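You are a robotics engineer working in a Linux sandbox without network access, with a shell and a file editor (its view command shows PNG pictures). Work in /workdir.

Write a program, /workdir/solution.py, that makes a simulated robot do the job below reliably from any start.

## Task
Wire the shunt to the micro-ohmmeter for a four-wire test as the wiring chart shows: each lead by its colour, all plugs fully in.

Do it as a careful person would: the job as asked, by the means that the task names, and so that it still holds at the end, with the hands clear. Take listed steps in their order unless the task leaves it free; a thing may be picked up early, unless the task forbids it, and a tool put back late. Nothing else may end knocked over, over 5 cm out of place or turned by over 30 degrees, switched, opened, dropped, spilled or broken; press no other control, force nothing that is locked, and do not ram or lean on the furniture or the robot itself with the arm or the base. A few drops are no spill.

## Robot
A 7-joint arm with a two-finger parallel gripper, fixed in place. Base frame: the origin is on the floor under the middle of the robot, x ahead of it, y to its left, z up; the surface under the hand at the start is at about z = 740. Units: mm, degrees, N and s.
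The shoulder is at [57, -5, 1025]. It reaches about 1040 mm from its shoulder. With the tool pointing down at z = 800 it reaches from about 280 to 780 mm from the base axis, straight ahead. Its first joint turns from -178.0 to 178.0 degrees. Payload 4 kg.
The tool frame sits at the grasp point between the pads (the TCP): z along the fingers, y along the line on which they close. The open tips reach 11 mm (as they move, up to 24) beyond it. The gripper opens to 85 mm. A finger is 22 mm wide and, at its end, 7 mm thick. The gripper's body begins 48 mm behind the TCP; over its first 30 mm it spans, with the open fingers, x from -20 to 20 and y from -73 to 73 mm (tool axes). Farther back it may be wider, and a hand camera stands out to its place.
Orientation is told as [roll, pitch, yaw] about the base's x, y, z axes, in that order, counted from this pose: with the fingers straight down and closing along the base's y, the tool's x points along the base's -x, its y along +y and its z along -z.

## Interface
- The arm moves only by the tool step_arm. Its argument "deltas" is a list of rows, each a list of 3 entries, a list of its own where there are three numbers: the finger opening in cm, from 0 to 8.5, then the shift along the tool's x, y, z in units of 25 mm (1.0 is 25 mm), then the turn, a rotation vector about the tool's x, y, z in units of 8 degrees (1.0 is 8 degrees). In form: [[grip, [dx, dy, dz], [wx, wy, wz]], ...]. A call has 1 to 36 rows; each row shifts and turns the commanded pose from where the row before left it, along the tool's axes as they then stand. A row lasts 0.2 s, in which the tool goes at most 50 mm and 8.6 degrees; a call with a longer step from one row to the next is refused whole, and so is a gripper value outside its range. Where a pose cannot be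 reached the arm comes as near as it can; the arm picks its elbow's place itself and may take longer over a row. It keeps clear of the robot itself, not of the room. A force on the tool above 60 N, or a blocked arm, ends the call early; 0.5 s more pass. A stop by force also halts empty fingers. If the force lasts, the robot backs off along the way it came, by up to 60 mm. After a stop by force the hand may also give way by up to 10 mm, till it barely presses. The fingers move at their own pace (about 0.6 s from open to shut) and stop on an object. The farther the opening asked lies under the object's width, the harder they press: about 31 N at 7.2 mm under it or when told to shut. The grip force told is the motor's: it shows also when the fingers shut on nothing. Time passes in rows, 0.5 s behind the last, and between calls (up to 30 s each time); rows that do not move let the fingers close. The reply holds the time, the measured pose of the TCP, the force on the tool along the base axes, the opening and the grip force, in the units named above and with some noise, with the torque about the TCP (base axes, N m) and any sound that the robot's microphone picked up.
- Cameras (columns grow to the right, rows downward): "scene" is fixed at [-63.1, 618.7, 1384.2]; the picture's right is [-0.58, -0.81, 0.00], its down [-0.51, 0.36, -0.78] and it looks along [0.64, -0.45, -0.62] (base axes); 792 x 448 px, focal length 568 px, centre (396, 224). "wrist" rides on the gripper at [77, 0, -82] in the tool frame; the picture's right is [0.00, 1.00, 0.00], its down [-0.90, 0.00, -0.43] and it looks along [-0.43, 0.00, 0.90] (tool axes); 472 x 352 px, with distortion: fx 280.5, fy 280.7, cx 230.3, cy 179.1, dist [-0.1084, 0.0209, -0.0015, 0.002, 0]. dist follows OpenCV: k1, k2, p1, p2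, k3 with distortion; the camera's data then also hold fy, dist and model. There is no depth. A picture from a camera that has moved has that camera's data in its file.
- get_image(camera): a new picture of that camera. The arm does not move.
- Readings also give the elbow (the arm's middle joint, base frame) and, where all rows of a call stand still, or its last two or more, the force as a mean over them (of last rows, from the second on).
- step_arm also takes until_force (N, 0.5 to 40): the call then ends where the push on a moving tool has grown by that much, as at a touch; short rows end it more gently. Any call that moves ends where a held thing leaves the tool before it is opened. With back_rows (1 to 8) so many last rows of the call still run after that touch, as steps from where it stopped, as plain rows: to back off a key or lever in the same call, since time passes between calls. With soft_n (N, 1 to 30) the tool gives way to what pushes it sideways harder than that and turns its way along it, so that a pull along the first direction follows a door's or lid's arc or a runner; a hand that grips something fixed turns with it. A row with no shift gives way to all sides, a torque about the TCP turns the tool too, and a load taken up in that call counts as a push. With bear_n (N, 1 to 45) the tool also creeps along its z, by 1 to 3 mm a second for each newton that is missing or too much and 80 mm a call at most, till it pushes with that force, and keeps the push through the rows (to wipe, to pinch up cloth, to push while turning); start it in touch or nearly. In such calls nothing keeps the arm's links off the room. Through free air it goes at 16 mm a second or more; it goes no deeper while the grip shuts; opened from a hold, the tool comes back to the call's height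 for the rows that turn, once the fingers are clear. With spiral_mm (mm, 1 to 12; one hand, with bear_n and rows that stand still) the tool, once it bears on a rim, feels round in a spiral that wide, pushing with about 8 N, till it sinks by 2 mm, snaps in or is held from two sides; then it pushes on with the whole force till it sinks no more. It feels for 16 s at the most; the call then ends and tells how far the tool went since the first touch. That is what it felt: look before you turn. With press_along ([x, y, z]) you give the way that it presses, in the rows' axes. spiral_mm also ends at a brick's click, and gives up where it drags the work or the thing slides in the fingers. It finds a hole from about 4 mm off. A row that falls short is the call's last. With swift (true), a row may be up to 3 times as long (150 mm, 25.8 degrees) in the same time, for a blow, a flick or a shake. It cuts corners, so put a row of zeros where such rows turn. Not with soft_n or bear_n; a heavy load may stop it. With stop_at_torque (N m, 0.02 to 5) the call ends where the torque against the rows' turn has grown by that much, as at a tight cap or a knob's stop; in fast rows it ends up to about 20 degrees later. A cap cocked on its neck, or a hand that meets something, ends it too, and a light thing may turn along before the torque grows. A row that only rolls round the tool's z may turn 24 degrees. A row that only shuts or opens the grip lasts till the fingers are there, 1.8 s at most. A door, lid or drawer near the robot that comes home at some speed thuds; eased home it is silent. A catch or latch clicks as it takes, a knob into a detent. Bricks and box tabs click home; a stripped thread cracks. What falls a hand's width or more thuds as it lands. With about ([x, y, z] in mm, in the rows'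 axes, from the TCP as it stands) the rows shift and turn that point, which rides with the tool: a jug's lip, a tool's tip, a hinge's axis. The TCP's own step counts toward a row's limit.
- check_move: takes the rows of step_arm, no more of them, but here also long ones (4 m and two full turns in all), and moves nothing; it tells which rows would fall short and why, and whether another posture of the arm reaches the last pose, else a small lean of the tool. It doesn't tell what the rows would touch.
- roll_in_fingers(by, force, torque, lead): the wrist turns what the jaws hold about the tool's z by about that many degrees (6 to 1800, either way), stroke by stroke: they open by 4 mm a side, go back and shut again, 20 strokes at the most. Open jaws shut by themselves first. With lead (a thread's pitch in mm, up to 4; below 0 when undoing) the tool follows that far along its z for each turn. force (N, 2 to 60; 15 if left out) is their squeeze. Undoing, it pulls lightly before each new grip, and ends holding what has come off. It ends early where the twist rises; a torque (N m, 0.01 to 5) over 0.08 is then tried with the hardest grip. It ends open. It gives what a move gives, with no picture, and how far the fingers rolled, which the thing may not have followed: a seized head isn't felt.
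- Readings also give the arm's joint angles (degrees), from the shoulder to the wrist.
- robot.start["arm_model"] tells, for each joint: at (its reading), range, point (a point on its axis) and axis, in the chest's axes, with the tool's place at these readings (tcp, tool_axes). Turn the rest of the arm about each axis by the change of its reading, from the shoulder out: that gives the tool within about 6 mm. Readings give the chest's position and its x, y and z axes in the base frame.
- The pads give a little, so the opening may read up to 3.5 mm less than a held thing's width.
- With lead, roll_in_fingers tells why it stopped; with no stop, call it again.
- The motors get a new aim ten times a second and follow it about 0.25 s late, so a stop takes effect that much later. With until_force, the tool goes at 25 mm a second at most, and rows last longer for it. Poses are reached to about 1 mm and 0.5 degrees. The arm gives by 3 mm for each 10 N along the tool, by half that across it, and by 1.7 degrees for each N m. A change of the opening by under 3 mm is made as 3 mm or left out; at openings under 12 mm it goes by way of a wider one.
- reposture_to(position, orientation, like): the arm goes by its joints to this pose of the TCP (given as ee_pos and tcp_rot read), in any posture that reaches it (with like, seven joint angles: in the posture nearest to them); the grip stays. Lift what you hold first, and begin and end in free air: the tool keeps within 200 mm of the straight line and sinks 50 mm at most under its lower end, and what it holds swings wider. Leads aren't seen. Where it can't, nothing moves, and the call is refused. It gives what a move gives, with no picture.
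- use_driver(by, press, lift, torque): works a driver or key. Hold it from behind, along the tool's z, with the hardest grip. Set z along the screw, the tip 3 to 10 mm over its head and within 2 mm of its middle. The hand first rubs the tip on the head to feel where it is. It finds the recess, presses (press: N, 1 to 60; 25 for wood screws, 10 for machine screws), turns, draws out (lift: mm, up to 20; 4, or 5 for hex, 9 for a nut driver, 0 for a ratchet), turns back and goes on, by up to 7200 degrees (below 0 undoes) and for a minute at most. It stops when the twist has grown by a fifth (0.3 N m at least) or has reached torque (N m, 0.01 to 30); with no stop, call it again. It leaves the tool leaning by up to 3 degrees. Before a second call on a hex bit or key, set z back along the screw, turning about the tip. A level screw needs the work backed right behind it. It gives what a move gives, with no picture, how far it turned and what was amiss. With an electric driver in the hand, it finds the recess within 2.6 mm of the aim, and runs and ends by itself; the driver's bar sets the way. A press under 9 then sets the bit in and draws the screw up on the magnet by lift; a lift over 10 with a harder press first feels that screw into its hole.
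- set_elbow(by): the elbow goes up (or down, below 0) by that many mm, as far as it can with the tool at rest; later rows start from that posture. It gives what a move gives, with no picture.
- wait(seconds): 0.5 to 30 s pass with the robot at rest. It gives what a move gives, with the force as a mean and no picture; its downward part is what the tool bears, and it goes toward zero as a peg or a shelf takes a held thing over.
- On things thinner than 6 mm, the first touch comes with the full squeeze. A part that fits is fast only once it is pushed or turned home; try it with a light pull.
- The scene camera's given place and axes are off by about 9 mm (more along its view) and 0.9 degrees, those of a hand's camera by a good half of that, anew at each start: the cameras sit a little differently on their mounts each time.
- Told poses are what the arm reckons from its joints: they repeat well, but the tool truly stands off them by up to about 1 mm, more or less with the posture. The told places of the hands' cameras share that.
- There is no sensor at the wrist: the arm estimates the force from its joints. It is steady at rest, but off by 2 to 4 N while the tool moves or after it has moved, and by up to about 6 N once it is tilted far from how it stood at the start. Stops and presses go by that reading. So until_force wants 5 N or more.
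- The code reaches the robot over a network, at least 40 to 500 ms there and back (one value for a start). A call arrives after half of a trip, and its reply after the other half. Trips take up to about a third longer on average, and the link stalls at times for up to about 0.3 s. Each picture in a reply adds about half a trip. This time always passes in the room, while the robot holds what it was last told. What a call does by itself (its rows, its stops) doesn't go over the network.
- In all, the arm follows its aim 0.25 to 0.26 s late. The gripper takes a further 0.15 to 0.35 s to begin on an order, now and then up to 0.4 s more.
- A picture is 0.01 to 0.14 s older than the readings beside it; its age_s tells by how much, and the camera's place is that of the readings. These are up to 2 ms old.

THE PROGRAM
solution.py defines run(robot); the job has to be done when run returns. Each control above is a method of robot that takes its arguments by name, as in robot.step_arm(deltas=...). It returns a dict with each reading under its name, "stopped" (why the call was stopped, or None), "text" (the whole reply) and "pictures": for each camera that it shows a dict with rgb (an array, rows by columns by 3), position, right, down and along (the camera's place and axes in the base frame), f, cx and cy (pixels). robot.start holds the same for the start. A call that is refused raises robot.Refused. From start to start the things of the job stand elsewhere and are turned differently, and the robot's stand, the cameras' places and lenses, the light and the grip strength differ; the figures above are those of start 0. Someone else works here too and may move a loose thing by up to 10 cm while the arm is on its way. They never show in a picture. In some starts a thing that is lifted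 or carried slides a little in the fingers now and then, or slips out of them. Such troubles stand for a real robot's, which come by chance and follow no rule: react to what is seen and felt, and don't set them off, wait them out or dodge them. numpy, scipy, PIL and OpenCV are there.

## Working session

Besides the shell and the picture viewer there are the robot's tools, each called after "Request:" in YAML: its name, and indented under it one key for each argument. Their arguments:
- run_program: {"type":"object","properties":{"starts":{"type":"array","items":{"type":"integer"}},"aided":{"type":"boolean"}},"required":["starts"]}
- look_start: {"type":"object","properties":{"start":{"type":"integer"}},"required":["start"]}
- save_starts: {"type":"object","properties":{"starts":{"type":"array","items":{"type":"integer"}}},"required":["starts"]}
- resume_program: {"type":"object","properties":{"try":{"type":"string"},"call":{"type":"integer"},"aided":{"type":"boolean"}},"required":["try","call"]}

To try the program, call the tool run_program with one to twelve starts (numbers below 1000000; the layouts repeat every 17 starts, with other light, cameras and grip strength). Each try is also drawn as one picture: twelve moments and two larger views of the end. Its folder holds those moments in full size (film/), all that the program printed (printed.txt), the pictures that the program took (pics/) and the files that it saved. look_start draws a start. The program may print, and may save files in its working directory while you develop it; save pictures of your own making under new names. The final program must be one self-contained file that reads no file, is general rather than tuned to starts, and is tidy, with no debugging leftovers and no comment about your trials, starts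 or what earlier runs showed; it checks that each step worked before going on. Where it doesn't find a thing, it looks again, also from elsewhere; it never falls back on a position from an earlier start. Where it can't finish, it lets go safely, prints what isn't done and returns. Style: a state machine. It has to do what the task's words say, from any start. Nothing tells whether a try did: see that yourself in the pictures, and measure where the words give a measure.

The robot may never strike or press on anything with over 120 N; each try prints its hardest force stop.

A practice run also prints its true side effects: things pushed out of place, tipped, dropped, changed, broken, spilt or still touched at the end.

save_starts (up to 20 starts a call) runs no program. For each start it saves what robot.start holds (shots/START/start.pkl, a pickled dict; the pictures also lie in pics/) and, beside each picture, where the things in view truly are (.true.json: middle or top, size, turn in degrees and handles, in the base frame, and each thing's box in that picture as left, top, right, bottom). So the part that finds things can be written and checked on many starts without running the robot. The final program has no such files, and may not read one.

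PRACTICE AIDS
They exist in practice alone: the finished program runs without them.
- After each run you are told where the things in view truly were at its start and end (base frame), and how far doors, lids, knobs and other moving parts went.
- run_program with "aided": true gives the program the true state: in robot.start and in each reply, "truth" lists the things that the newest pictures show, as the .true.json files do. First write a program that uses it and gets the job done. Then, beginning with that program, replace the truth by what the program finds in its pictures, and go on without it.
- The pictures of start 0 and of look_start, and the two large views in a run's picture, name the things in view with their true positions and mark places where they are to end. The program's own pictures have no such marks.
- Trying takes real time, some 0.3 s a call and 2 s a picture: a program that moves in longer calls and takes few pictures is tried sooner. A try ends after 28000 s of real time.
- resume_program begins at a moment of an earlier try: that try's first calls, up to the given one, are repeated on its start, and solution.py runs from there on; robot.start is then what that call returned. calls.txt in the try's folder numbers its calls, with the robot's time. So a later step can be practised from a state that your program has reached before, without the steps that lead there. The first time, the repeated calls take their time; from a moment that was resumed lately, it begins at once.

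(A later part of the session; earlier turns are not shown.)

```bash
cd /workdir; cat > tab.py <<'E'
import json,pickle,numpy as np
for s in range(17):
    T=json.load(open(f'shots/{s}/pics/000_scene.true.json'))['things']+json.load(open(f'shots/{s}/pics/000_wrist.true.json'))['things']
    u={}
    for t in T: u[(t['name'],tuple(t.get('centre',t.get('top',[]))))]=t
    T=list(u.values())
    d=pickle.load(open(f'shots/{s}/start.pkl','rb'))
    b=[t for t in T if 'board' in t['name']]
    print(s,'ee',d['ee_pos'],'chest',d['chest position'],d['joint angles'])
    for t in T:
        if 'lead' not in t['name'] and 'plug' not in t['name']: print('     ',{k:v for k,v in t.items() if k!='box'})
    P=np.array([t['centre'] for t in T if 'plug' in t['name']]); print('     plugs',len(P),P.mean(0))
    w=d['pictures']['wrist'];print('    ',w['f'],w['cx'],w['cy'],w['dist'],np.round(w['position']-np.array(d['ee_pos']),1),w['along'],w['right'])
E
python3 tab.py
```

```text
0 ee [449.5, 97.3, 1109.7] chest [0.1, -0.1, 1024.6] [-31.3, 25.3, -71.2, 79.6, 23.8, 91.6, 142.6]
      {'name': 'shunt kit board', 'centre': [527.0, 322.0, 744.0], 'size': [720.0, 320.0, 8.0], 'yaw': -45.0, 'tilt': 0, 'foot_top_z': [740.0, 748.0]}
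     plugs 8 [480.75  275.875 754.   ]
     280.5 230.3 179.1 [-0.1084  0.0209 -0.0015  0.002   0.    ] [-77.9   0.1  81.1] [ 0.4306  0.0014 -0.9025] [-1.6e-03  1.0e+00  8.0e-04]
1 ee [206.3, 376.1, 1056.0] chest [-0.0, -0.0, 1024.7] [67.6, 13.3, -1.1, 89.3, 0.2, 77.3, 111.2]
      {'name': 'micro-ohmmeter', 'centre': [356.0, 460.0, 775.0], 'size': [210.0, 125.0, 55.0], 'yaw': -46.0, 'tilt': 0, 'foot_top_z': [748.0, 803.0]}
      {'name': 'shunt kit board', 'centre': [388.0, 302.0, 744.0], 'size': [720.0, 320.0, 8.0], 'yaw': -46.0, 'tilt': 0, 'foot_top_z': [740.0, 748.0]}
     plugs 8 [341.125 256.    754.   ]
     280.5 230.3 179.1 [-0.1084  0.0209 -0.0015  0.002   0.    ] [-76.1   0.5  80.9] [ 4.308e-01  4.000e-04 -9.024e-01] [-0.001  1.    -0.   ]
2 ee [500.7, -13.7, 1054.5] chest [0.0, 0.0, 1024.9] [-44.3, 47.5, -93.2, 81.2, 48.1, 98.3, 138.6]
      {'name': 'mounted shunt', 'centre': [571.0, 309.0, 770.0], 'size': [240.0, 110.0, 44.0], 'yaw': -45.0, 'tilt': 0, 'foot_top_z': [748.0, 792.0]}
     plugs 8 [360.25 303.25 754.  ]
     280.5 230.3 179.1 [-0.1084  0.0209 -0.0015  0.002   0.    ] [-77.8  -0.2  81. ] [ 4.317e-01 -5.000e-04 -9.020e-01] [ 7.e-04  1.e+00 -1.e-04]
3 ee [336.4, 347.0, 1044.6] chest [0.1, -0.0, 1025.0] [50.3, 19.0, -1.4, 83.6, 0.5, 77.3, 128.3]
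      {'name': 'micro-ohmmeter', 'centre': [482.0, 476.0, 775.0], 'size': [210.0, 125.0, 55.0], 'yaw': -46.0, 'tilt': 0, 'foot_top_z': [748.0, 803.0]}
      {'name': 'shunt kit board', 'centre': [511.0, 317.0, 744.0], 'size': [720.0, 320.0, 8.0], 'yaw': -46.0, 'tilt': 0, 'foot_top_z': [740.0, 748.0]}
      {'name': 'mounted shunt', 'centre': [675.0, 273.0, 770.0], 'size': [240.0, 110.0, 44.0], 'yaw': -46.0, 'tilt': 0, 'foot_top_z': [748.0, 792.0]}
     plugs 8 [464.   272.75 754.  ]
     280.5 230.3 179.1 [-0.1084  0.0209 -0.0015  0.002   0.    ] [-77.8   0.9  81.1] [ 4.317e-01  2.000e-04 -9.020e-01] [0.e+00 1.e+00 3.e-04]
4 ee [73.6, 454.3, 1044.3] chest [-0.1, 0.0, 1024.9] [88.2, 20.3, 0.1, 81.7, 0.0, 77.8, 91.9]
     plugs 8 [480.75 346.75 754.  ]
     280.5 230.3 179.1 [-0.1084  0.0209 -0.0015  0.002   0.    ] [-75.8  -0.1  81. ] [ 0.4302  0.001  -0.9027] [-3.e-04  1.e+00  1.e-03]
5 ee [123.6, 442.7, 1072.4] chest [0.1, -0.0, 1024.7] [87.9, 18.6, 9.1, 79.1, -3.0, 82.5, 101.2]
      {'name': 'micro-ohmmeter', 'centre': [431.0, 536.0, 775.0], 'size': [210.0, 125.0, 55.0], 'yaw': -46.0, 'tilt': 0, 'foot_top_z': [748.0, 803.0]}
     plugs 8 [413.75  332.125 754.   ]
     280.5 230.3 179.1 [-0.1084  0.0209 -0.0015  0.002   0.    ] [-77.7   0.4  81.2] [ 0.4289  0.0017 -0.9034] [-0.001   1.      0.0013]
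6 ee [539.4, -66.9, 1015.7] chest [-0.2, -0.1, 1024.8] [18.9, 29.0, 44.2, 80.6, -20.2, 78.3, -154.3]
      {'name': 'mounted shunt', 'centre': [601.0, 277.0, 770.0], 'size': [240.0, 110.0, 44.0], 'yaw': -44.0, 'tilt': 0, 'foot_top_z': [748.0, 792.0]}
     plugs 8 [390.5 269.  754. ]
     280.5 230.3 179.1 [-0.1084  0.0209 -0.0015  0.002   0.    ] [-77.8  -0.9  80.9] [ 0.4317 -0.0014 -0.902 ] [-0.      1.     -0.0017]
7 ee [330.2, 320.0, 1098.9] chest [0.1, -0.2, 1024.8] [51.5, 14.4, 2.5, 79.9, -0.6, 85.6, 131.0]
      {'name': 'shunt kit board', 'centre': [456.0, 393.0, 744.0], 'size': [720.0, 320.0, 8.0], 'yaw': -45.0, 'tilt': 0, 'foot_top_z': [740.0, 748.0]}
      {'name': 'micro-ohmmeter', 'centre': [423.0, 550.0, 775.0], 'size': [210.0, 125.0, 55.0], 'yaw': -45.0, 'tilt': 0, 'foot_top_z': [748.0, 803.0]}
      {'name': 'mounted shunt', 'centre': [621.0, 352.0, 770.0], 'size': [240.0, 110.0, 44.0], 'yaw': -45.0, 'tilt': 0, 'foot_top_z': [748.0, 792.0]}
     plugs 8 [410.   346.75 754.  ]
     280.5 230.3 179.1 [-0.1084  0.0209 -0.0015  0.002   0.    ] [-77.5  -0.6  81.1] [ 0.4303  0.0022 -0.9027] [-9.0e-04  1.0e+00  1.9e-03]
8 ee [442.0, 126.6, 1042.2] chest [0.2, -0.1, 1024.8] [-24.4, 24.5, -62.5, 90.1, 22.0, 78.9, 139.8]
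      {'name': 'shunt kit board', 'centre': [514.0, 382.0, 744.0], 'size': [720.0, 320.0, 8.0], 'yaw': -46.0, 'tilt': 0, 'foot_top_z': [740.0, 748.0]}
      {'name': 'mounted shunt', 'centre': [678.0, 338.0, 770.0], 'size': [240.0, 110.0, 44.0], 'yaw': -46.0, 'tilt': 0, 'foot_top_z': [748.0, 792.0]}
     plugs 8 [467.625 336.625 754.   ]
     280.5 230.3 179.1 [-0.1084  0.0209 -0.0015  0.002   0.    ] [-76.8  -1.2  81.4] [ 0.4307  0.0024 -0.9026] [-0.0018  1.      0.0018]
9 ee [334.2, 315.9, 1064.0] chest [-0.2, -0.0, 1024.7] [48.6, 15.0, -0.3, 85.6, 0.1, 79.4, 131.2]
      {'name': 'micro-ohmmeter', 'centre': [476.0, 480.0, 775.0], 'size': [210.0, 125.0, 55.0], 'yaw': -45.0, 'tilt': 0, 'foot_top_z': [748.0, 803.0]}
      {'name': 'shunt kit board', 'centre': [508.0, 322.0, 744.0], 'size': [720.0, 320.0, 8.0], 'yaw': -45.0, 'tilt': 0, 'foot_top_z': [740.0, 748.0]}
     plugs 8 [461.75  276.625 754.   ]
     280.5 230.3 179.1 [-0.1084  0.0209 -0.0015  0.002   0.    ] [-76.2   0.1  81.2] [ 0.43    0.0015 -0.9028] [-0.      1.      0.0016]
10 ee [272.9, 369.8, 1072.6] chest [-0.3, -0.2, 1024.8] [58.4, 16.1, -2.0, 82.5, 0.6, 81.4, 119.6]
      {'name': 'micro-ohmmeter', 'centre': [422.0, 475.0, 775.0], 'size': [210.0, 125.0, 55.0], 'yaw': -46.0, 'tilt': 0, 'foot_top_z': [748.0, 803.0]}
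      {'name': 'shunt kit board', 'centre': [454.0, 317.0, 744.0], 'size': [720.0, 320.0, 8.0], 'yaw': -46.0, 'tilt': 0, 'foot_top_z': [740.0, 748.0]}
     plugs 8 [407.125 271.5   754.   ]
     280.5 230.3 179.1 [-0.1084  0.0209 -0.0015  0.002   0.    ] [-76.7   1.1  81.1] [ 0.4306 -0.0014 -0.9026] [ 7.0e-04  1.0e+00 -1.3e-03]
11 ee [456.3, 56.5, 1044.6] chest [-0.1, 0.1, 1024.9] [-35.6, 24.6, -64.1, 90.1, 22.4, 79.4, 149.4]
      {'name': 'shunt kit board', 'centre': [523.0, 307.0, 744.0], 'size': [720.0, 320.0, 8.0], 'yaw': -43.0, 'tilt': 0, 'foot_top_z': [740.0, 748.0]}
      {'name': 'mounted shunt', 'centre': [689.0, 271.0, 770.0], 'size': [240.0, 110.0, 44.0], 'yaw': -43.0, 'tilt': 0, 'foot_top_z': [748.0, 792.0]}
     plugs 8 [478.375 259.25  754.   ]
     280.5 230.3 179.1 [-0.1084  0.0209 -0.0015  0.002   0.    ] [-77.4  -0.8  80.7] [ 4.290e-01 -7.000e-04 -9.033e-01] [-0.001   1.     -0.0013]
12 ee [168.7, 336.4, 1107.0] chest [-0.0, 0.0, 1024.8] [71.8, 5.5, 0.0, 89.5, 0.0, 85.1, 108.2]
     plugs 8 [435.625 310.    754.   ]
     280.5 230.3 179.1 [-0.1084  0.0209 -0.0015  0.002   0.    ] [-74.7  -0.9  79. ] [ 4.317e-01 -2.000e-04 -9.020e-01] [-1.e-04  1.e+00 -2.e-04]
13 ee [350.9, 297.3, 1101.1] chest [0.0, 0.1, 1024.7] [44.3, 14.1, -1.5, 80.0, 0.3, 85.9, 134.2]
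      {'name': 'micro-ohmmeter', 'centre': [385.0, 425.0, 775.0], 'size': [210.0, 125.0, 55.0], 'yaw': -45.0, 'tilt': 0, 'foot_top_z': [748.0, 803.0]}
      {'name': 'shunt kit board', 'centre': [417.0, 267.0, 744.0], 'size': [720.0, 320.0, 8.0], 'yaw': -45.0, 'tilt': 0, 'foot_top_z': [740.0, 748.0]}
      {'name': 'wiring chart', 'centre': [621.0, 457.0, 873.0], 'size': [420.0, 193.0, 265.0], 'yaw': -45.0, 'tilt': 0, 'foot_top_z': [740.0, 1005.0]}
      {'name': 'mounted shunt', 'centre': [581.0, 226.0, 770.0], 'size': [240.0, 110.0, 44.0], 'yaw': -45.0, 'tilt': 0, 'foot_top_z': [748.0, 792.0]}
     plugs 8 [370.75  221.375 754.   ]
     280.5 230.3 179.1 [-0.1084  0.0209 -0.0015  0.002   0.    ] [-78.1  -0.2  81. ] [ 4.301e-01  5.000e-04 -9.027e-01] [0.0016 1.     0.0013]
14 ee [426.7, 175.5, 1033.5] chest [0.0, -0.1, 1024.8] [-3.1, 18.5, -38.6, 91.0, 11.8, 74.6, 142.8]
      {'name': 'shunt kit board', 'centre': [505.0, 389.0, 744.0], 'size': [720.0, 320.0, 8.0], 'yaw': -45.0, 'tilt': 0, 'foot_top_z': [740.0, 748.0]}
      {'name': 'mounted shunt', 'centre': [670.0, 348.0, 770.0], 'size': [240.0, 110.0, 44.0], 'yaw': -45.0, 'tilt': 0, 'foot_top_z': [748.0, 792.0]}
     plugs 8 [458.875 342.75  754.   ]
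     280.5 230.3 179.1 [-0.1084  0.0209 -0.0015  0.002   0.    ] [-76.5  -1.4  81. ] [ 4.296e-01  3.000e-04 -9.030e-01] [-1.e-04  1.e+00  3.e-04]
15 ee [537.7, -72.5, 1023.7] chest [0.0, -0.0, 1024.5] [18.7, 28.8, 45.2, 79.7, -20.3, 79.7, -153.5]
      {'name': 'mounted shunt', 'centre': [641.0, 178.0, 770.0], 'size': [240.0, 110.0, 44.0], 'yaw': -46.0, 'tilt': 0, 'foot_top_z': [748.0, 792.0]}
      {'name': 'shunt kit board', 'centre': [476.0, 221.0, 744.0], 'size': [720.0, 320.0, 8.0], 'yaw': -46.0, 'tilt': 0, 'foot_top_z': [740.0, 748.0]}
     plugs 8 [429.75 176.   754.  ]
     280.5 230.3 179.1 [-0.1084  0.0209 -0.0015  0.002   0.    ] [-77.6  -0.3  81.2] [ 4.297e-01 -6.000e-04 -9.030e-01] [-4.e-04  1.e+00 -8.e-04]
16 ee [459.7, 279.0, 1032.0] chest [0.1, -0.1, 1024.7] [26.1, 26.1, -14.0, 76.0, 6.3, 78.6, 140.0]
      {'name': 'micro-ohmmeter', 'centre': [485.0, 400.0, 775.0], 'size': [210.0, 125.0, 55.0], 'yaw': -44.0, 'tilt': 0, 'foot_top_z': [748.0, 803.0]}
      {'name': 'shunt kit board', 'centre': [522.0, 243.0, 744.0], 'size': [720.0, 320.0, 8.0], 'yaw': -44.0, 'tilt': 0, 'foot_top_z': [740.0, 748.0]}
      {'name': 'mounted shunt', 'centre': [688.0, 207.0, 770.0], 'size': [240.0, 110.0, 44.0], 'yaw': -44.0, 'tilt': 0, 'foot_top_z': [748.0, 792.0]}
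      {'name': 'wiring chart', 'centre': [732.0, 414.0, 873.0], 'size': [420.0, 193.0, 265.0], 'yaw': -45.0, 'tilt': 0, 'foot_top_z': [740.0, 1005.0]}
     plugs 8 [477.5 196.  754. ]
     280.5 230.3 179.1 [-0.1084  0.0209 -0.0015  0.002   0.    ] [-75.8  -1.   78.9] [ 0.4303 -0.0012 -0.9027] [ 6.e-04  1.e+00 -1.e-03]
```

View /workdir/runs/002_start4/pics/000_scene.png

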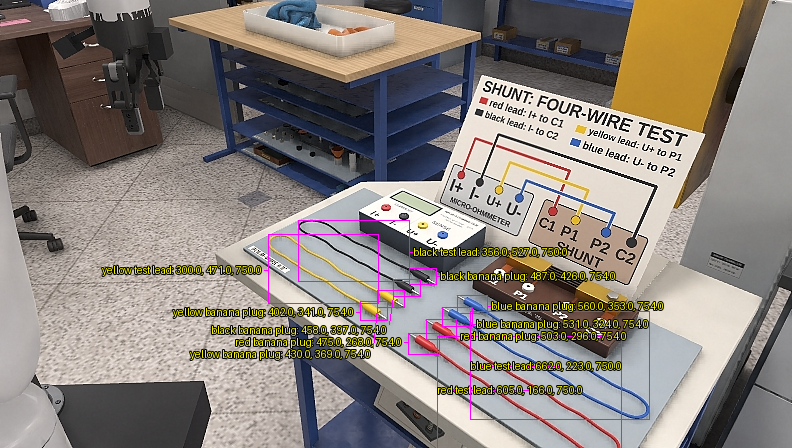

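```bash
mkdir -p /workdir/dev; cd /workdir/dev; cat > base.py <<'E'
import math, pickle
import numpy as np, cv2
from scipy.spatial.transform import Rotation as Rot
R0=np.diag([-1.,1.,-1.]); UP=np.array([0,0,1.])
def unit(v): v=np.asarray(v,float); return v/np.linalg.norm(v)
def rotv(v): return Rot.from_rotvec(v).as_matrix()
def pose_of(r): return np.array(r['ee_pos'],float), Rot.from_euler('xyz',r['tcp_rot'],degrees=True).as_matrix()@R0
def tool(heading,tilt):
    """x (camera side) toward horizontal 'heading'; z tilted from straight down toward heading by tilt"""
    h=unit([heading[0],heading[1],0]); t=math.radians(tilt)
    z=math.sin(t)*h-math.cos(t)*UP; x=math.cos(t)*h+math.sin(t)*UP
    return np.column_stack([x,np.cross(z,x),z])
class Arm:
    def __init__(s,robot):
        s.robot=robot; s.r=robot.start; s.grip=min(8.5,s.r['opening']/10); s.log=[]; s.n=0
    @property
    def p(s): return pose_of(s.r)[0]
    @property
    def R(s): return pose_of(s.r)[1]
    def rows(s,ways,mm=40,deg=8):
        p,R=pose_of(s.r); out=[]
        for q,Q in ways:
            w=Rot.from_matrix(R.T@Q).as_rotvec()
            n=max(1,math.ceil(np.linalg.norm(q-p)/mm),math.ceil(np.degrees(np.linalg.norm(w))/deg))
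            d=(q-p)/n
            for i in range(n):
                out.append([s.grip,(R.T@d/25).tolist(),(np.degrees(w)/n/8).tolist()])
                R=R@rotv(w/n)
            p=q
        return out
    def step(s,rows,**k):
        for i in range(0,len(rows),36):
            s.r=s.robot.step_arm(deltas=rows[i:i+36],**k)
            if s.r['stopped']: break
        return s.r
    def go(s,p,R=None,mm=40,deg=8,**k):
        R=s.R if R is None else R
        s.step(s.rows([(np.array(p,float),R)],mm,deg),**k)
        s.say('go',np.round(s.p-p,1),round(np.degrees(Rot.from_matrix(s.R.T@R).magnitude()),1))
    def say(s,*a):
        r=s.r; print(*a,'| t',r['time_s'],'p',r['ee_pos'],'F',r['wrist_force'],'T',r['wrist_torque'],'o',r['opening'],r['grasp_force'],'J',r['joint angles'],r['stopped'] or '')
    def setgrip(s,mm,n=2):
        s.grip=mm/10; s.step([[s.grip,[0,0,0],[0,0,0]]]*n); s.say('grip',mm)
    def pic(s,cam='wrist',tag=''):
        r=s.robot.get_image(camera=cam)
        s.log.append(dict(tag=tag,cam=cam,pic=r['pictures'][cam],r={k:v for k,v in r.items() if k!='pictures'},last={k:v for k,v in s.r.items() if k!='pictures'}))
        return r
    def save(s): pickle.dump(s.log,open('log.pkl','wb'))
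def board_of(robot):
    T=robot.start['truth']
    T=T if isinstance(T,list) else T['things']
    b=[t for t in T if 'board' in t['name']][0]
    a=math.radians(b['yaw']); u=np.array([math.cos(a),math.sin(a),0]); v=np.array([-math.sin(a),math.cos(a),0])
    o=np.array(b['centre'][:2]+[748.])
    return o,u,v
E
cat > e1.py <<'E'
def run(robot):
    A=Arm(robot); o,u,v=board_of(robot)
    B=lambda a,b,c:o+a*u+b*v+c*UP
    def look(pt,dist,head,tilt,tag):
        R=tool(head,tilt); al=R@np.array([-.43,0,.9]); c=pt-dist*al
        A.go(c-R@np.array([77,0,-82.]),R); r=A.pic(tag=tag); return r
    r=look(B(0,0,0),420,-v,10,'over'); print(r.keys()); print(r['text']); print(A.r['text']); print(A.r.keys(), A.r['pictures'].keys())
    look(B(-136,60,55),180,-v,10,'meter')
    A.pic('scene')
    look(B(-100,60,55),180,-v,-20,'meter2')
    look(B(146,60,35),200,-v,10,'shunt')
    look(B(110,60,35),200,-v,-20,'shunt2')
    look(B(0,-65,6),180,-v,10,'plugs')
    A.setgrip(28); A.pic(tag='g28');A.pic('scene')
    A.setgrip(13); A.pic(tag='g13')
    A.setgrip(0); A.pic(tag='g0');A.pic('scene')
    A.save()
E
cat base.py e1.py > ../solution.py
```

```text
(no output)
```

Request:
run_program:
  starts: [3]
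  aided: true

```text
start 3: the program ran to its end; ended at 22 s after 21 calls; force stops 0; side effects: none; picture: runs/003_start3/film.png
truly, at the start (base frame, mm): red test lead middle [584.0, 89.0, 750.0]; red banana plug middle [456.0, 194.0, 754.0], turned 44.0 degrees; red banana plug middle [485.0, 222.0, 754.0], turned -137.0 degrees; black test lead middle [345.0, 456.0, 750.0]; black banana plug middle [443.0, 324.0, 754.0], turned -137.0 degrees; black banana plug middle [472.0, 351.0, 754.0], turned 44.0 degrees; yellow test lead middle [287.0, 402.0, 750.0]; yellow banana plug middle [385.0, 269.0, 754.0], turned -142.0 degrees; yellow banana plug middle [414.0, 296.0, 754.0], turned -137.0 degrees; blue test lead middle [642.0, 144.0, 750.0]; blue banana plug middle [514.0, 249.0, 754.0], turned -137.0 degrees; blue banana plug middle [543.0, 277.0, 754.0], turned -137.0 degrees; micro-ohmmeter middle [482.0, 476.0, 775.0], turned -46.0 degrees; shunt kit board middle [511.0, 317.0, 744.0], turned -46.0 degrees; mounted shunt middle [675.0, 273.0, 770.0], turned -46.0 degrees
truly, at the end (base frame, mm): red test lead middle [584.0, 89.0, 750.0]; red banana plug middle [456.0, 194.0, 754.0], turned 44.0 degrees; red banana plug middle [485.0, 222.0, 754.0], turned -137.0 degrees; black test lead middle [345.0, 456.0, 750.0]; black banana plug middle [443.0, 324.0, 754.0], turned -137.0 degrees; black banana plug middle [472.0, 351.0, 754.0], turned 44.0 degrees; yellow test lead middle [287.0, 402.0, 750.0]; yellow banana plug middle [385.0, 269.0, 754.0], turned -142.0 degrees; yellow banana plug middle [414.0, 296.0, 754.0], turned -137.0 degrees; blue test lead middle [642.0, 144.0, 750.0]; blue banana plug middle [514.0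, 249.0, 754.0], turned -137.0 degrees; blue banana plug middle [543.0, 277.0, 754.0], turned -137.0 degrees; shunt kit board middle [511.0, 317.0, 744.0], turned -46.0 degrees; micro-ohmmeter middle [482.0, 476.0, 775.0], turned -46.0 degrees; mounted shunt middle [675.0, 273.0, 770.0], turned -46.0 degrees; wiring chart middle [732.0, 485.0, 873.0], turned -45.0 degrees
go [ 0.1 -0.1  0. ] 0.1 | t 2.9 p [474.7, 281.7, 1057.5] F [-1.3, -0.3, -1.0] T [0.03, 0.15, -0.17] o 85.2 0.0 J [19.3, 39.0, -36.0, 55.6, 20.9, 101.1, 175.6] 
dict_keys(['stopped', 'text', 'taken', 'truth', 'pictures'])
taken
time_s: 2.9
ee_pos: [474.7, 281.7, 1057.5]
tcp_rot: [0.1, 10.1, 44.0]
wrist_force: [-1.3, -0.3, -1.0]
wrist_torque: [0.03, 0.15, -0.17]
opening: 85.2
grasp_force: 0.0
joint angles: [19.3, 39.0, -36.0, 55.6, 20.9, 101.1, 175.6]
elbow: [308.9, 79.9, 1354.0]
joints allow a turn about the tool's z of: [360.0, 0.0]
chest position: [0.1, -0.0, 1025.0]
chest axes: [[1.0, 0.0, 0.0], [0.0, 1.0, 0.0], [0.0, 0.0, 1.0]]
dict_keys(['stopped', 'text', 'time_s', 'ee_pos', 'tcp_rot', 'wrist_force', 'wrist_torque', 'opening', 'grasp_force', 'joint angles', 'elbow', "joints allow a turn about the tool's z of", 'chest position', 'chest axes', 'truth', 'pictures']) dict_keys([])
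go [1.  0.  1.2] 0.3 | t 5.9 p [470.4, 465.9, 883.1] F [-1.2, -0.1, 0.0] T [0.04, 0.14, -0.08] o 85.2 0.0 J [39.6, 62.8, -31.8, 38.4, 25.9, 93.2, 165.1] 
go [-0.9  0.4 -1.2] 0.2 | t 8.7 p [463.8, 411.7, 876.8] F [-0.6, -0.6, 2.0] T [0.11, 0.02, -0.17] o 85.2 0.1 J [18.9, 41.9, -43.7, 96.2, 49.9, 39.6, 138.0] 
go [-22.3  18.3  -1. ] 3.7 | t 12.0 p [639.1, 277.6, 880.1] F [-1.4, -1.0, -0.5] T [0.24, 0.04, -0.01] o 85.2 0.1 J [11.0, 76.4, -87.7, 37.4, 79.1, 105.6, 174.9] 
go [0.  0.2 0.2] 0.5 | t 13.8 p [600.4, 250.6, 872.2] F [-2.2, -1.3, 1.1] T [0.34, -0.04, -0.13] o 85.2 0.1 J [-16.1, 76.6, -95.5, 90.6, 87.3, 78.4, 148.0] 
go [ 0.5 -0.1  0.8] 0.3 | t 15.5 p [474.5, 281.1, 833.7] F [-1.3, -0.1, 0.0] T [0.01, -0.05, -0.11] o 85.2 0.2 J [2.6, 76.6, -88.0, 78.8, 70.2, 98.5, 142.5] 
grip 28 | t 17.7 p [474.1, 281.3, 834.2] F [-0.8, -0.5, 0.5] T [-0.07, 0.01, -0.18] o 27.5 0.1 J [2.6, 76.6, -88.1, 78.7, 70.1, 98.5, 142.5] 
grip 13 | t 19.6 p [474.1, 281.3, 834.1] F [-0.8, -0.4, 0.4] T [-0.08, 0.0, -0.2] o 12.8 0.0 J [2.6, 76.6, -88.1, 78.7, 70.1, 98.5, 142.5] 
grip 0 | t 21.3 p [474.2, 281.3, 834.1] F [-0.8, -0.3, 0.4] T [-0.09, 0.02, -0.2] o 0.0 24.2 J [2.6, 76.6, -88.1, 78.7, 70.1, 98.5, 142.5]
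```

```bash
cd /workdir/runs/003_start3; ls . pics film; cat calls.txt | head -8; cat > /workdir/dev/mont.py <<'E'
import sys,cv2,numpy as np
def mont(ims,out,cols=2,scale=1):
    ims=[cv2.resize(i,None,fx=scale,fy=scale,interpolation=cv2.INTER_CUBIC) if scale!=1 else i for i in ims]
    h=max(i.shape[0] for i in ims);w=max(i.shape[1] for i in ims)
    W=np.zeros((h*((len(ims)+cols-1)//cols),w*cols,3),np.uint8)
    for j,i in enumerate(ims): W[(j//cols)*h:(j//cols)*h+i.shape[0],(j%cols)*w:(j%cols)*w+i.shape[1]]=i
    cv2.imwrite(out,W)
if __name__=='__main__':
    mont([cv2.imread(f) for f in sys.argv[4:]],sys.argv[1],int(sys.argv[2]),float(sys.argv[3]))
E
python3 /workdir/dev/mont.py /workdir/pics/a.png 3 1.4 $(ls pics/*wrist.png | tail -n +2)
```

```text
.:
calls.txt
film
film.png
log.pkl
pics
printed.txt
solution.py

film:
00_0s.png
01_6s.png
02_6s.png
03_6s.png
04_12s.png
05_12s.png
06_18s.png
07_18s.png
08_18s.png
09_22s.png
10_22s.png
11_22s.png

pics:
000_scene.json
000_scene.png
000_wrist.json
000_wrist.png
002_wrist.json
002_wrist.png
005_wrist.json
005_wrist.png
006_scene.json
006_scene.png
008_wrist.json
008_wrist.png
011_wrist.json
011_wrist.png
013_wrist.json
013_wrist.png
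015_wrist.json
015_wrist.png
018_wrist.json
018_wrist.png
019_scene.json
019_scene.png
021_wrist.json
021_wrist.png
023_wrist.json
023_wrist.png
024_scene.json
024_scene.png
1 2.9 s step_arm
2 3.0 s get_image
3 5.9 s step_arm
4 6.0 s get_image
5 6.2 s get_image
6 8.7 s step_arm
7 8.9 s get_image
8 12.0 s step_arm
```

View /workdir/pics/a.png

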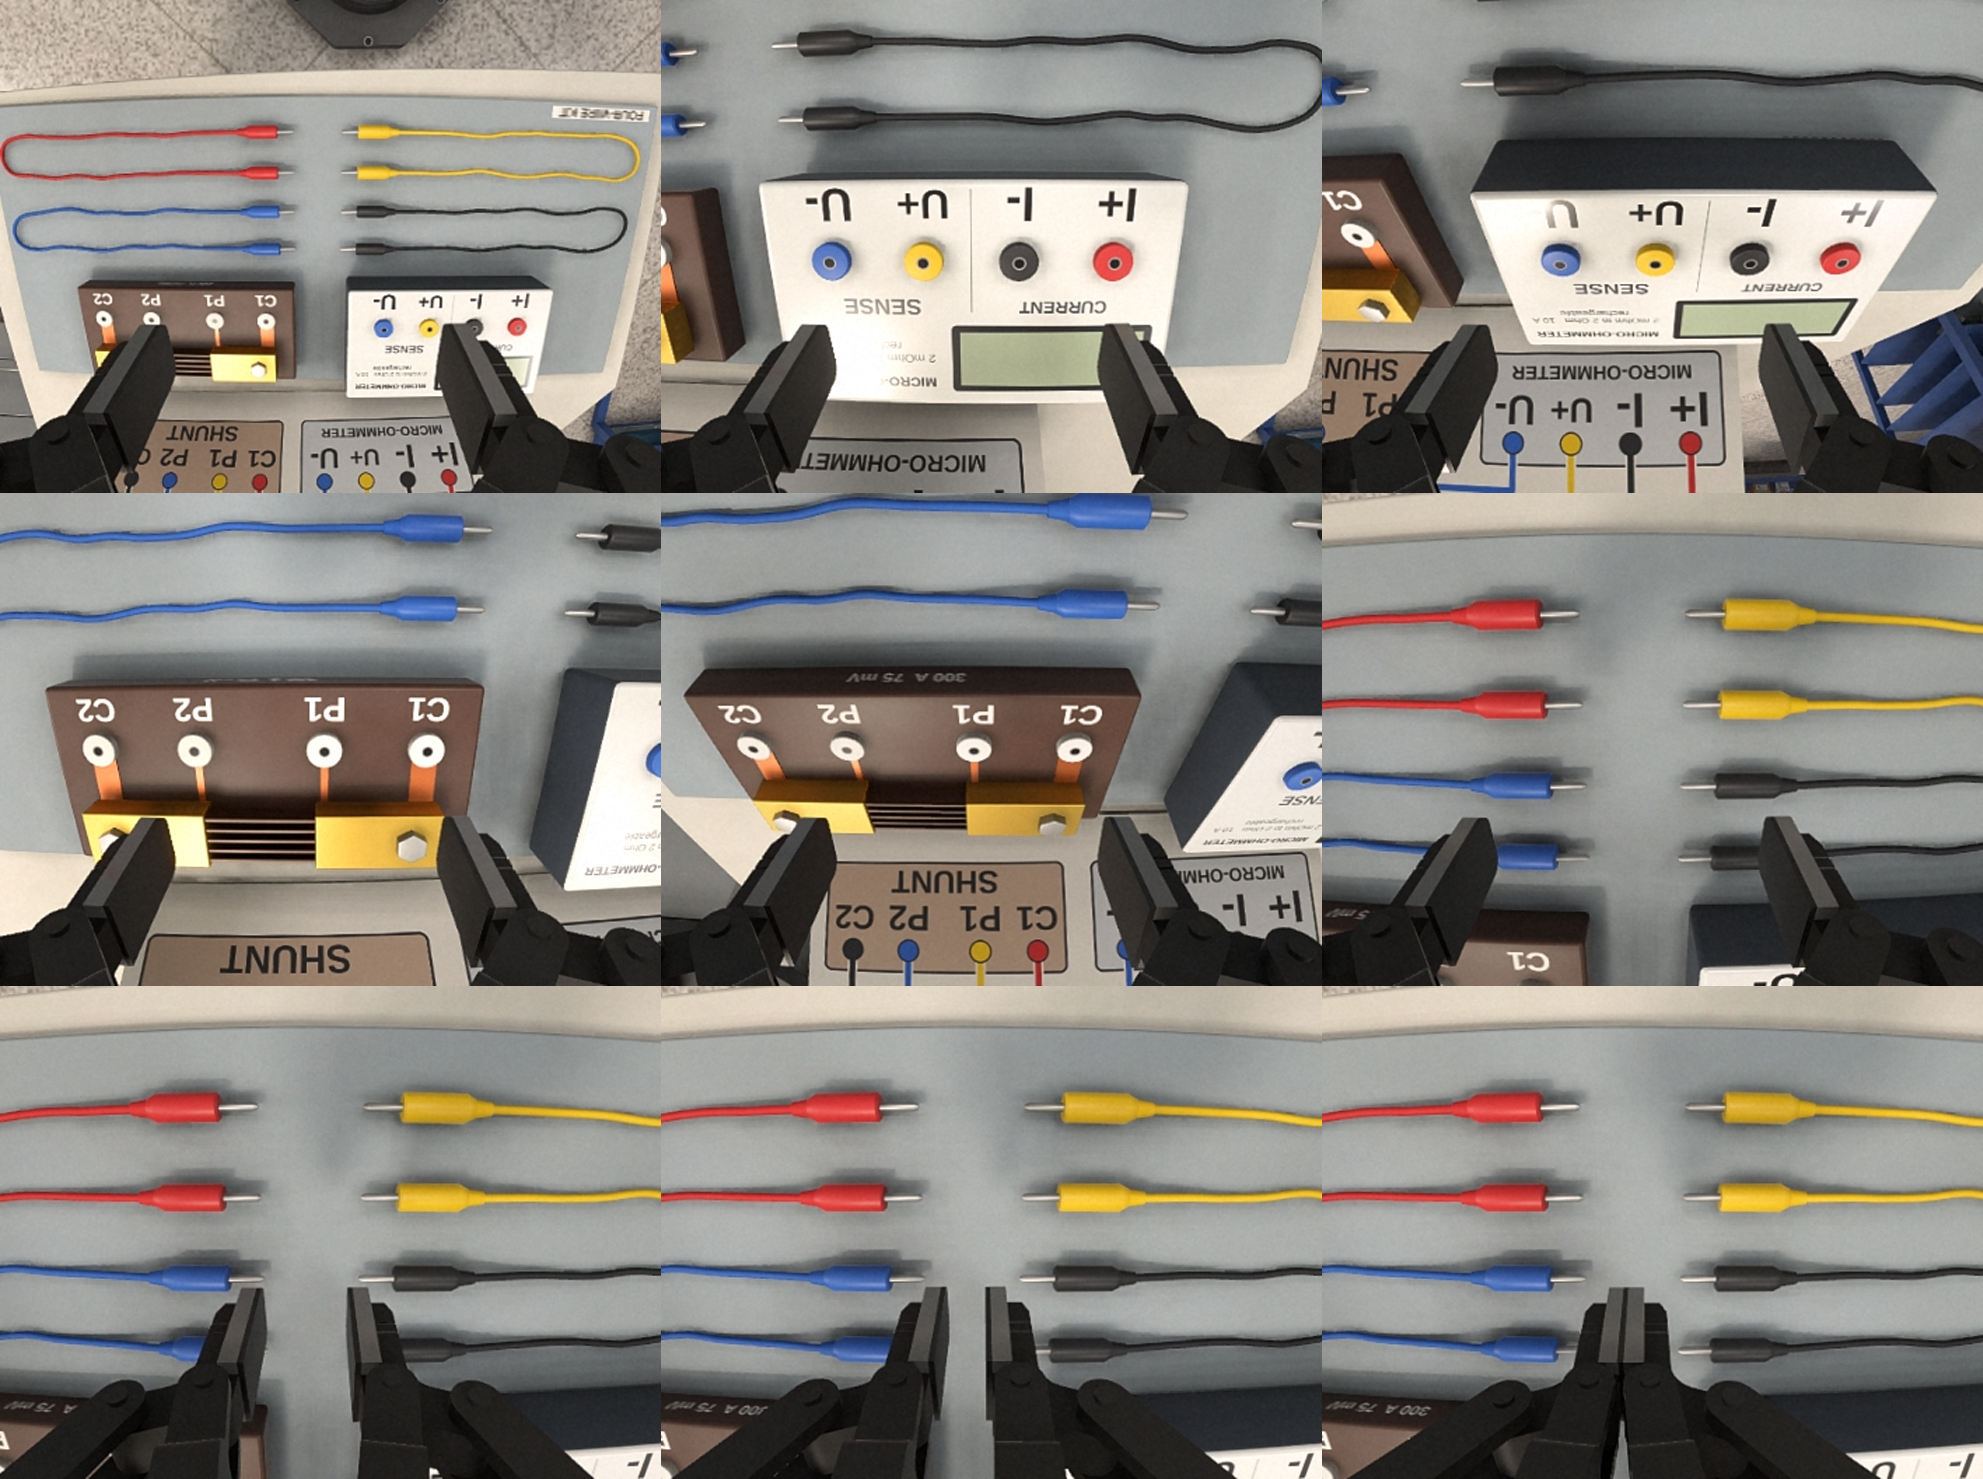

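```bash
cd /workdir/runs/003_start3; python3 - <<'E'
import cv2,sys
sys.path.insert(0,'/workdir/dev')
from mont import mont
a=cv2.imread('pics/006_scene.png');b=cv2.imread('pics/019_scene.png')
mont([a[60:400,130:480],b[20:360,230:580]],'/workdir/pics/a.png',2,2)
import pickle
L=pickle.load(open('log.pkl','rb'))
print(L[1]['r']['truth'])
print({k:v for k,v in L[1]['pic'].items() if k!='rgb'})
E
```

```text
[{'name': 'red test lead', 'centre': [584.0, 89.0, 750.0], 'corners': [[504.0, 202.0, 754.0], [474.0, 175.0, 754.0], [660.0, -12.0, 750.0], [679.0, 8.0, 750.0]], 'top_z': 754.0}, {'name': 'red banana plug', 'centre': [456.0, 194.0, 754.0], 'size': [13.0, 13.0, 57.0], 'yaw': 44.0, 'tilt': 90, 'foot_top_z': [748.0, 761.0]}, {'name': 'red banana plug', 'centre': [485.0, 222.0, 754.0], 'size': [13.0, 13.0, 57.0], 'yaw': -137.0, 'tilt': 90, 'foot_top_z': [748.0, 761.0]}, {'name': 'black test lead', 'centre': [345.0, 456.0, 750.0], 'corners': [[454.0, 371.0, 754.0], [269.0, 552.0, 750.0], [247.0, 533.0, 750.0], [425.0, 343.0, 754.0]], 'top_z': 754.0}, {'name': 'black banana plug', 'centre': [443.0, 324.0, 754.0], 'size': [13.0, 13.0, 57.0], 'yaw': -137.0, 'tilt': 90, 'foot_top_z': [748.0, 761.0]}, {'name': 'black banana plug', 'centre': [472.0, 351.0, 754.0], 'size': [13.0, 13.0, 57.0], 'yaw': 44.0, 'tilt': 90, 'foot_top_z': [748.0, 761.0]}, {'name': 'yellow test lead', 'centre': [287.0, 402.0, 750.0], 'corners': [[216.0, 502.0, 750.0], [195.0, 482.0, 750.0], [367.0, 288.0, 754.0], [396.0, 315.0, 754.0]], 'top_z': 754.0}, {'name': 'yellow banana plug', 'centre': [385.0, 269.0, 754.0], 'size': [13.0, 13.0, 57.0], 'yaw': -142.0, 'tilt': 90, 'foot_top_z': [748.0, 761.0]}, {'name': 'yellow banana plug', 'centre': [414.0, 296.0, 754.0], 'size': [13.0, 13.0, 57.0], 'yaw': -137.0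, 'tilt': 90, 'foot_top_z': [748.0, 761.0]}, {'name': 'blue test lead', 'centre': [642.0, 144.0, 750.0], 'corners': [[562.0, 257.0, 754.0], [533.0, 230.0, 754.0], [718.0, 45.0, 750.0], [741.0, 62.0, 750.0]], 'top_z': 754.0}, {'name': 'blue banana plug', 'centre': [514.0, 249.0, 754.0], 'size': [13.0, 13.0, 57.0], 'yaw': -137.0, 'tilt': 90, 'foot_top_z': [748.0, 761.0]}, {'name': 'blue banana plug', 'centre': [543.0, 277.0, 754.0], 'size': [13.0, 13.0, 57.0], 'yaw': -137.0, 'tilt': 90, 'foot_top_z': [748.0, 761.0]}, {'name': 'micro-ohmmeter', 'centre': [482.0, 476.0, 775.0], 'size': [210.0, 125.0, 55.0], 'yaw': -46.0, 'tilt': 0, 'foot_top_z': [748.0, 803.0]}, {'name': 'shunt kit board', 'centre': [511.0, 317.0, 744.0], 'size': [720.0, 320.0, 8.0], 'yaw': -46.0, 'tilt': 0, 'foot_top_z': [740.0, 748.0]}, {'name': 'wiring chart', 'centre': [732.0, 485.0, 873.0], 'size': [420.0, 193.0, 265.0], 'yaw': -45.0, 'tilt': 0, 'foot_top_z': [740.0, 1005.0]}, {'name': 'mounted shunt', 'centre': [675.0, 273.0, 770.0], 'size': [240.0, 110.0, 44.0], 'yaw': -46.0, 'tilt': 0, 'foot_top_z': [748.0, 792.0]}]
{'position': array([424.8, 424.3, 976.2]), 'right': array([-0.6938,  0.7201, -0.0052]), 'down': array([0.6924, 0.669 , 0.2702]), 'along': array([ 0.198 ,  0.1838, -0.9628]), 'f': 280.5, 'cx': 230.3, 'cy': 179.1, 'fy': 280.7, 'dist': array([-0.1084,  0.0209, -0.0015,  0.002 ,  0.    ]), 'model': 'radial', 'age_s': 0.028}
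```

View /workdir/pics/a.png

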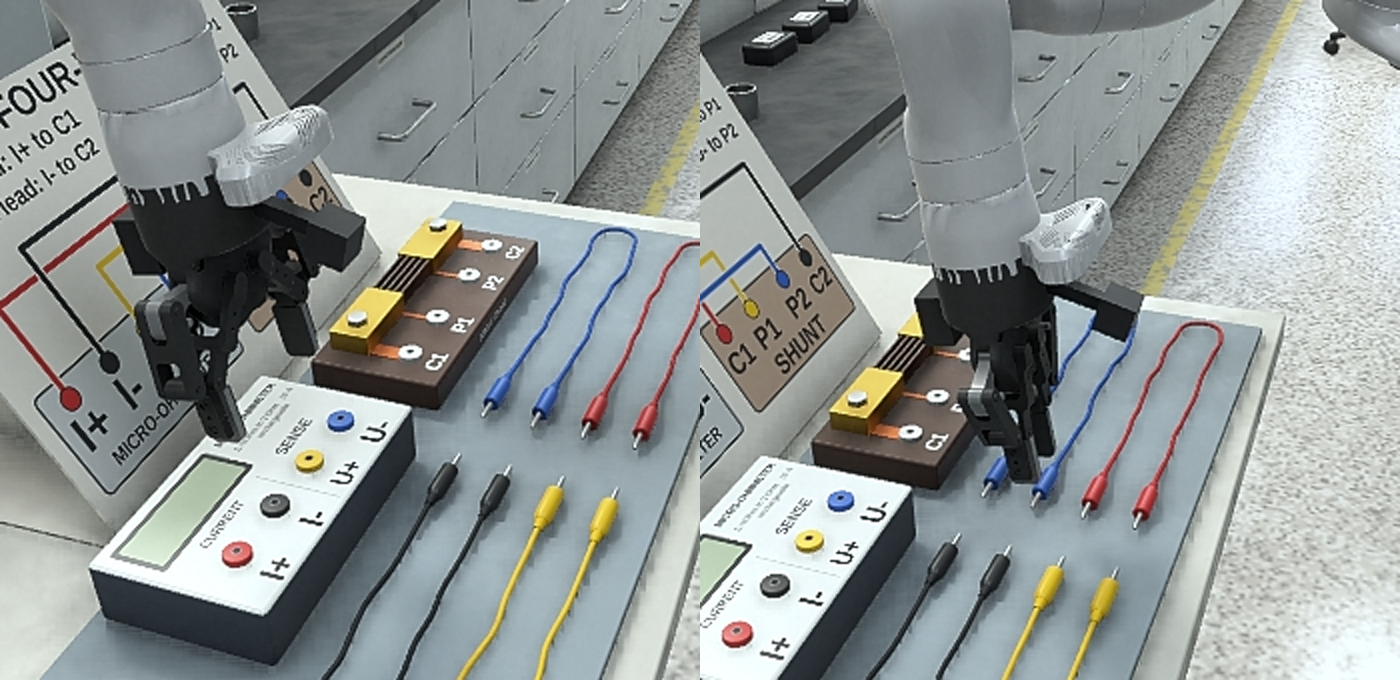

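```bash
cd /workdir/dev; cat > cam.py <<'E'
import numpy as np, cv2
class Cam:
    def __init__(s,pic,pos=None,Rc=None):
        s.rgb=pic['rgb']; s.pos=np.array(pic['position'],float) if pos is None else pos
        if Rc is None:
            M=np.column_stack([pic['right'],pic['down'],pic['along']]); U,_,V=np.linalg.svd(M); Rc=U@V
        s.R=Rc; s.f=np.array([pic['f'],pic.get('fy',pic['f'])]); s.c=np.array([pic['cx'],pic['cy']]); s.d=np.array(pic.get('dist',np.zeros(5)),float)
    def proj(s,P):
        q=(np.asarray(P,float)-s.pos)@s.R; z=np.maximum(q[...,2],1e-3); x=q[...,0]/z;y=q[...,1]/z
        k1,k2,p1,p2,k3=s.d; r=x*x+y*y; g=1+r*(k1+r*(k2+r*k3))
        return np.stack([x*g+2*p1*x*y+p2*(r+2*x*x),y*g+p1*(r+2*y*y)+2*p2*x*y],-1)*s.f+s.c
    def ray(s,px):
        K=np.array([[s.f[0],0,s.c[0]],[0,s.f[1],s.c[1]],[0,0,1]])
        n=cv2.undistortPoints(np.array(px,float).reshape(-1,1,2),K,s.d).reshape(-1,2)
        return (np.c_[n,np.ones(len(n))]@s.R.T).reshape(np.shape(px)[:-1]+(3,))
    def at_z(s,px,z):
        d=s.ray(px); return s.pos+d*((z-s.pos[2])/d[...,2:3])
    def sample(s,P):
        m=s.proj(P).astype(np.float32); return cv2.remap(s.rgb,m[...,0],m[...,1],cv2.INTER_CUBIC)
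    def patch(s,c,a,b,ra,rb,res):
        A,B=np.meshgrid(np.arange(-ra,ra+1e-6,res),np.arange(-rb,rb+1e-6,res))
        return s.sample(c+A[...,None]*a+B[...,None]*b)
E
cat > m1.py <<'E'
import pickle,numpy as np,cv2
from cam import Cam; from mont import mont
L=[l for l in pickle.load(open('../runs/003_start3/log.pkl','rb')) if l['cam']=='wrist']
C=[Cam(l['pic']) for l in L]
a=np.radians(-46.2);u=np.array([np.cos(a),np.sin(a),0]);v=np.array([-np.sin(a),np.cos(a),0]);o=np.array([511,317,748.])
B=lambda p:np.round([(p-o)@u,(p-o)@v,p[2]-748],1)
def tri(c1,p1,c2,p2):
    A=np.zeros((3,3));b=np.zeros(3)
    for c,p in((c1,p1),(c2,p2)):
        d=c.ray(np.array(p));d/=np.linalg.norm(d);M=np.eye(3)-np.outer(d,d);A+=M;b+=M@c.pos
    return np.linalg.solve(A,b)
f=lambda x,y,i:((x-661*(i%3))/1.4,(y-493*(i//3))/1.4)
ims=[]
for p,q in (((830,263),(1561,263)),((923,263),(1655,264)),((1019,263),(1749,264)),((1114,263),(1840,262))):
    P=tri(C[1],f(*p,1),C[2],f(*q,2));print(B(P)); ims.append(C[1].patch(P,u,-v,14,14,.125))
for p,q in (((98,751),(752,749)),((194,751),(847,749)),((324,751),(974,751)),((427,751),(1074,751))):
    P=tri(C[3],f(*p,3),C[4],f(*q,4));print(B(P)); ims.append(C[3].patch(P,u,-v,14,14,.125))
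mont([i[...,::-1] for i in ims],'/tmp/a.png',8)
im=C[5].patch(o+np.array([0,0,6.5])-105*v,u,-v,112,35,.125)[...,::-1].copy()
for k in range(-110,111,10): cv2.line(im,(int((k+112)*8),270),(int((k+112)*8),290),(0,0,0)); cv2.putText(im,str(k),(int((k+112)*8),305),0,.4,(0,0,0))
t=cv2.imread('/tmp/a.png'); W=np.zeros((t.shape[0]+im.shape[0],1800,3),np.uint8);W[:t.shape[0],:t.shape[1]]=t;W[t.shape[0]:,:im.shape[1]]=im;cv2.imwrite('../pics/a.png',W)
E
python3 m1.py
```

```text
[-62.8  67.7  53. ]
[-107.6   67.2   53.9]
[-152.2   67.    54.1]
[-197.3   67.3   52.9]
[236.6  68.9  31.2]
[183.1  69.   30.3]
[114.7  68.3  31.4]
[61.4 68.4 30.6]
```

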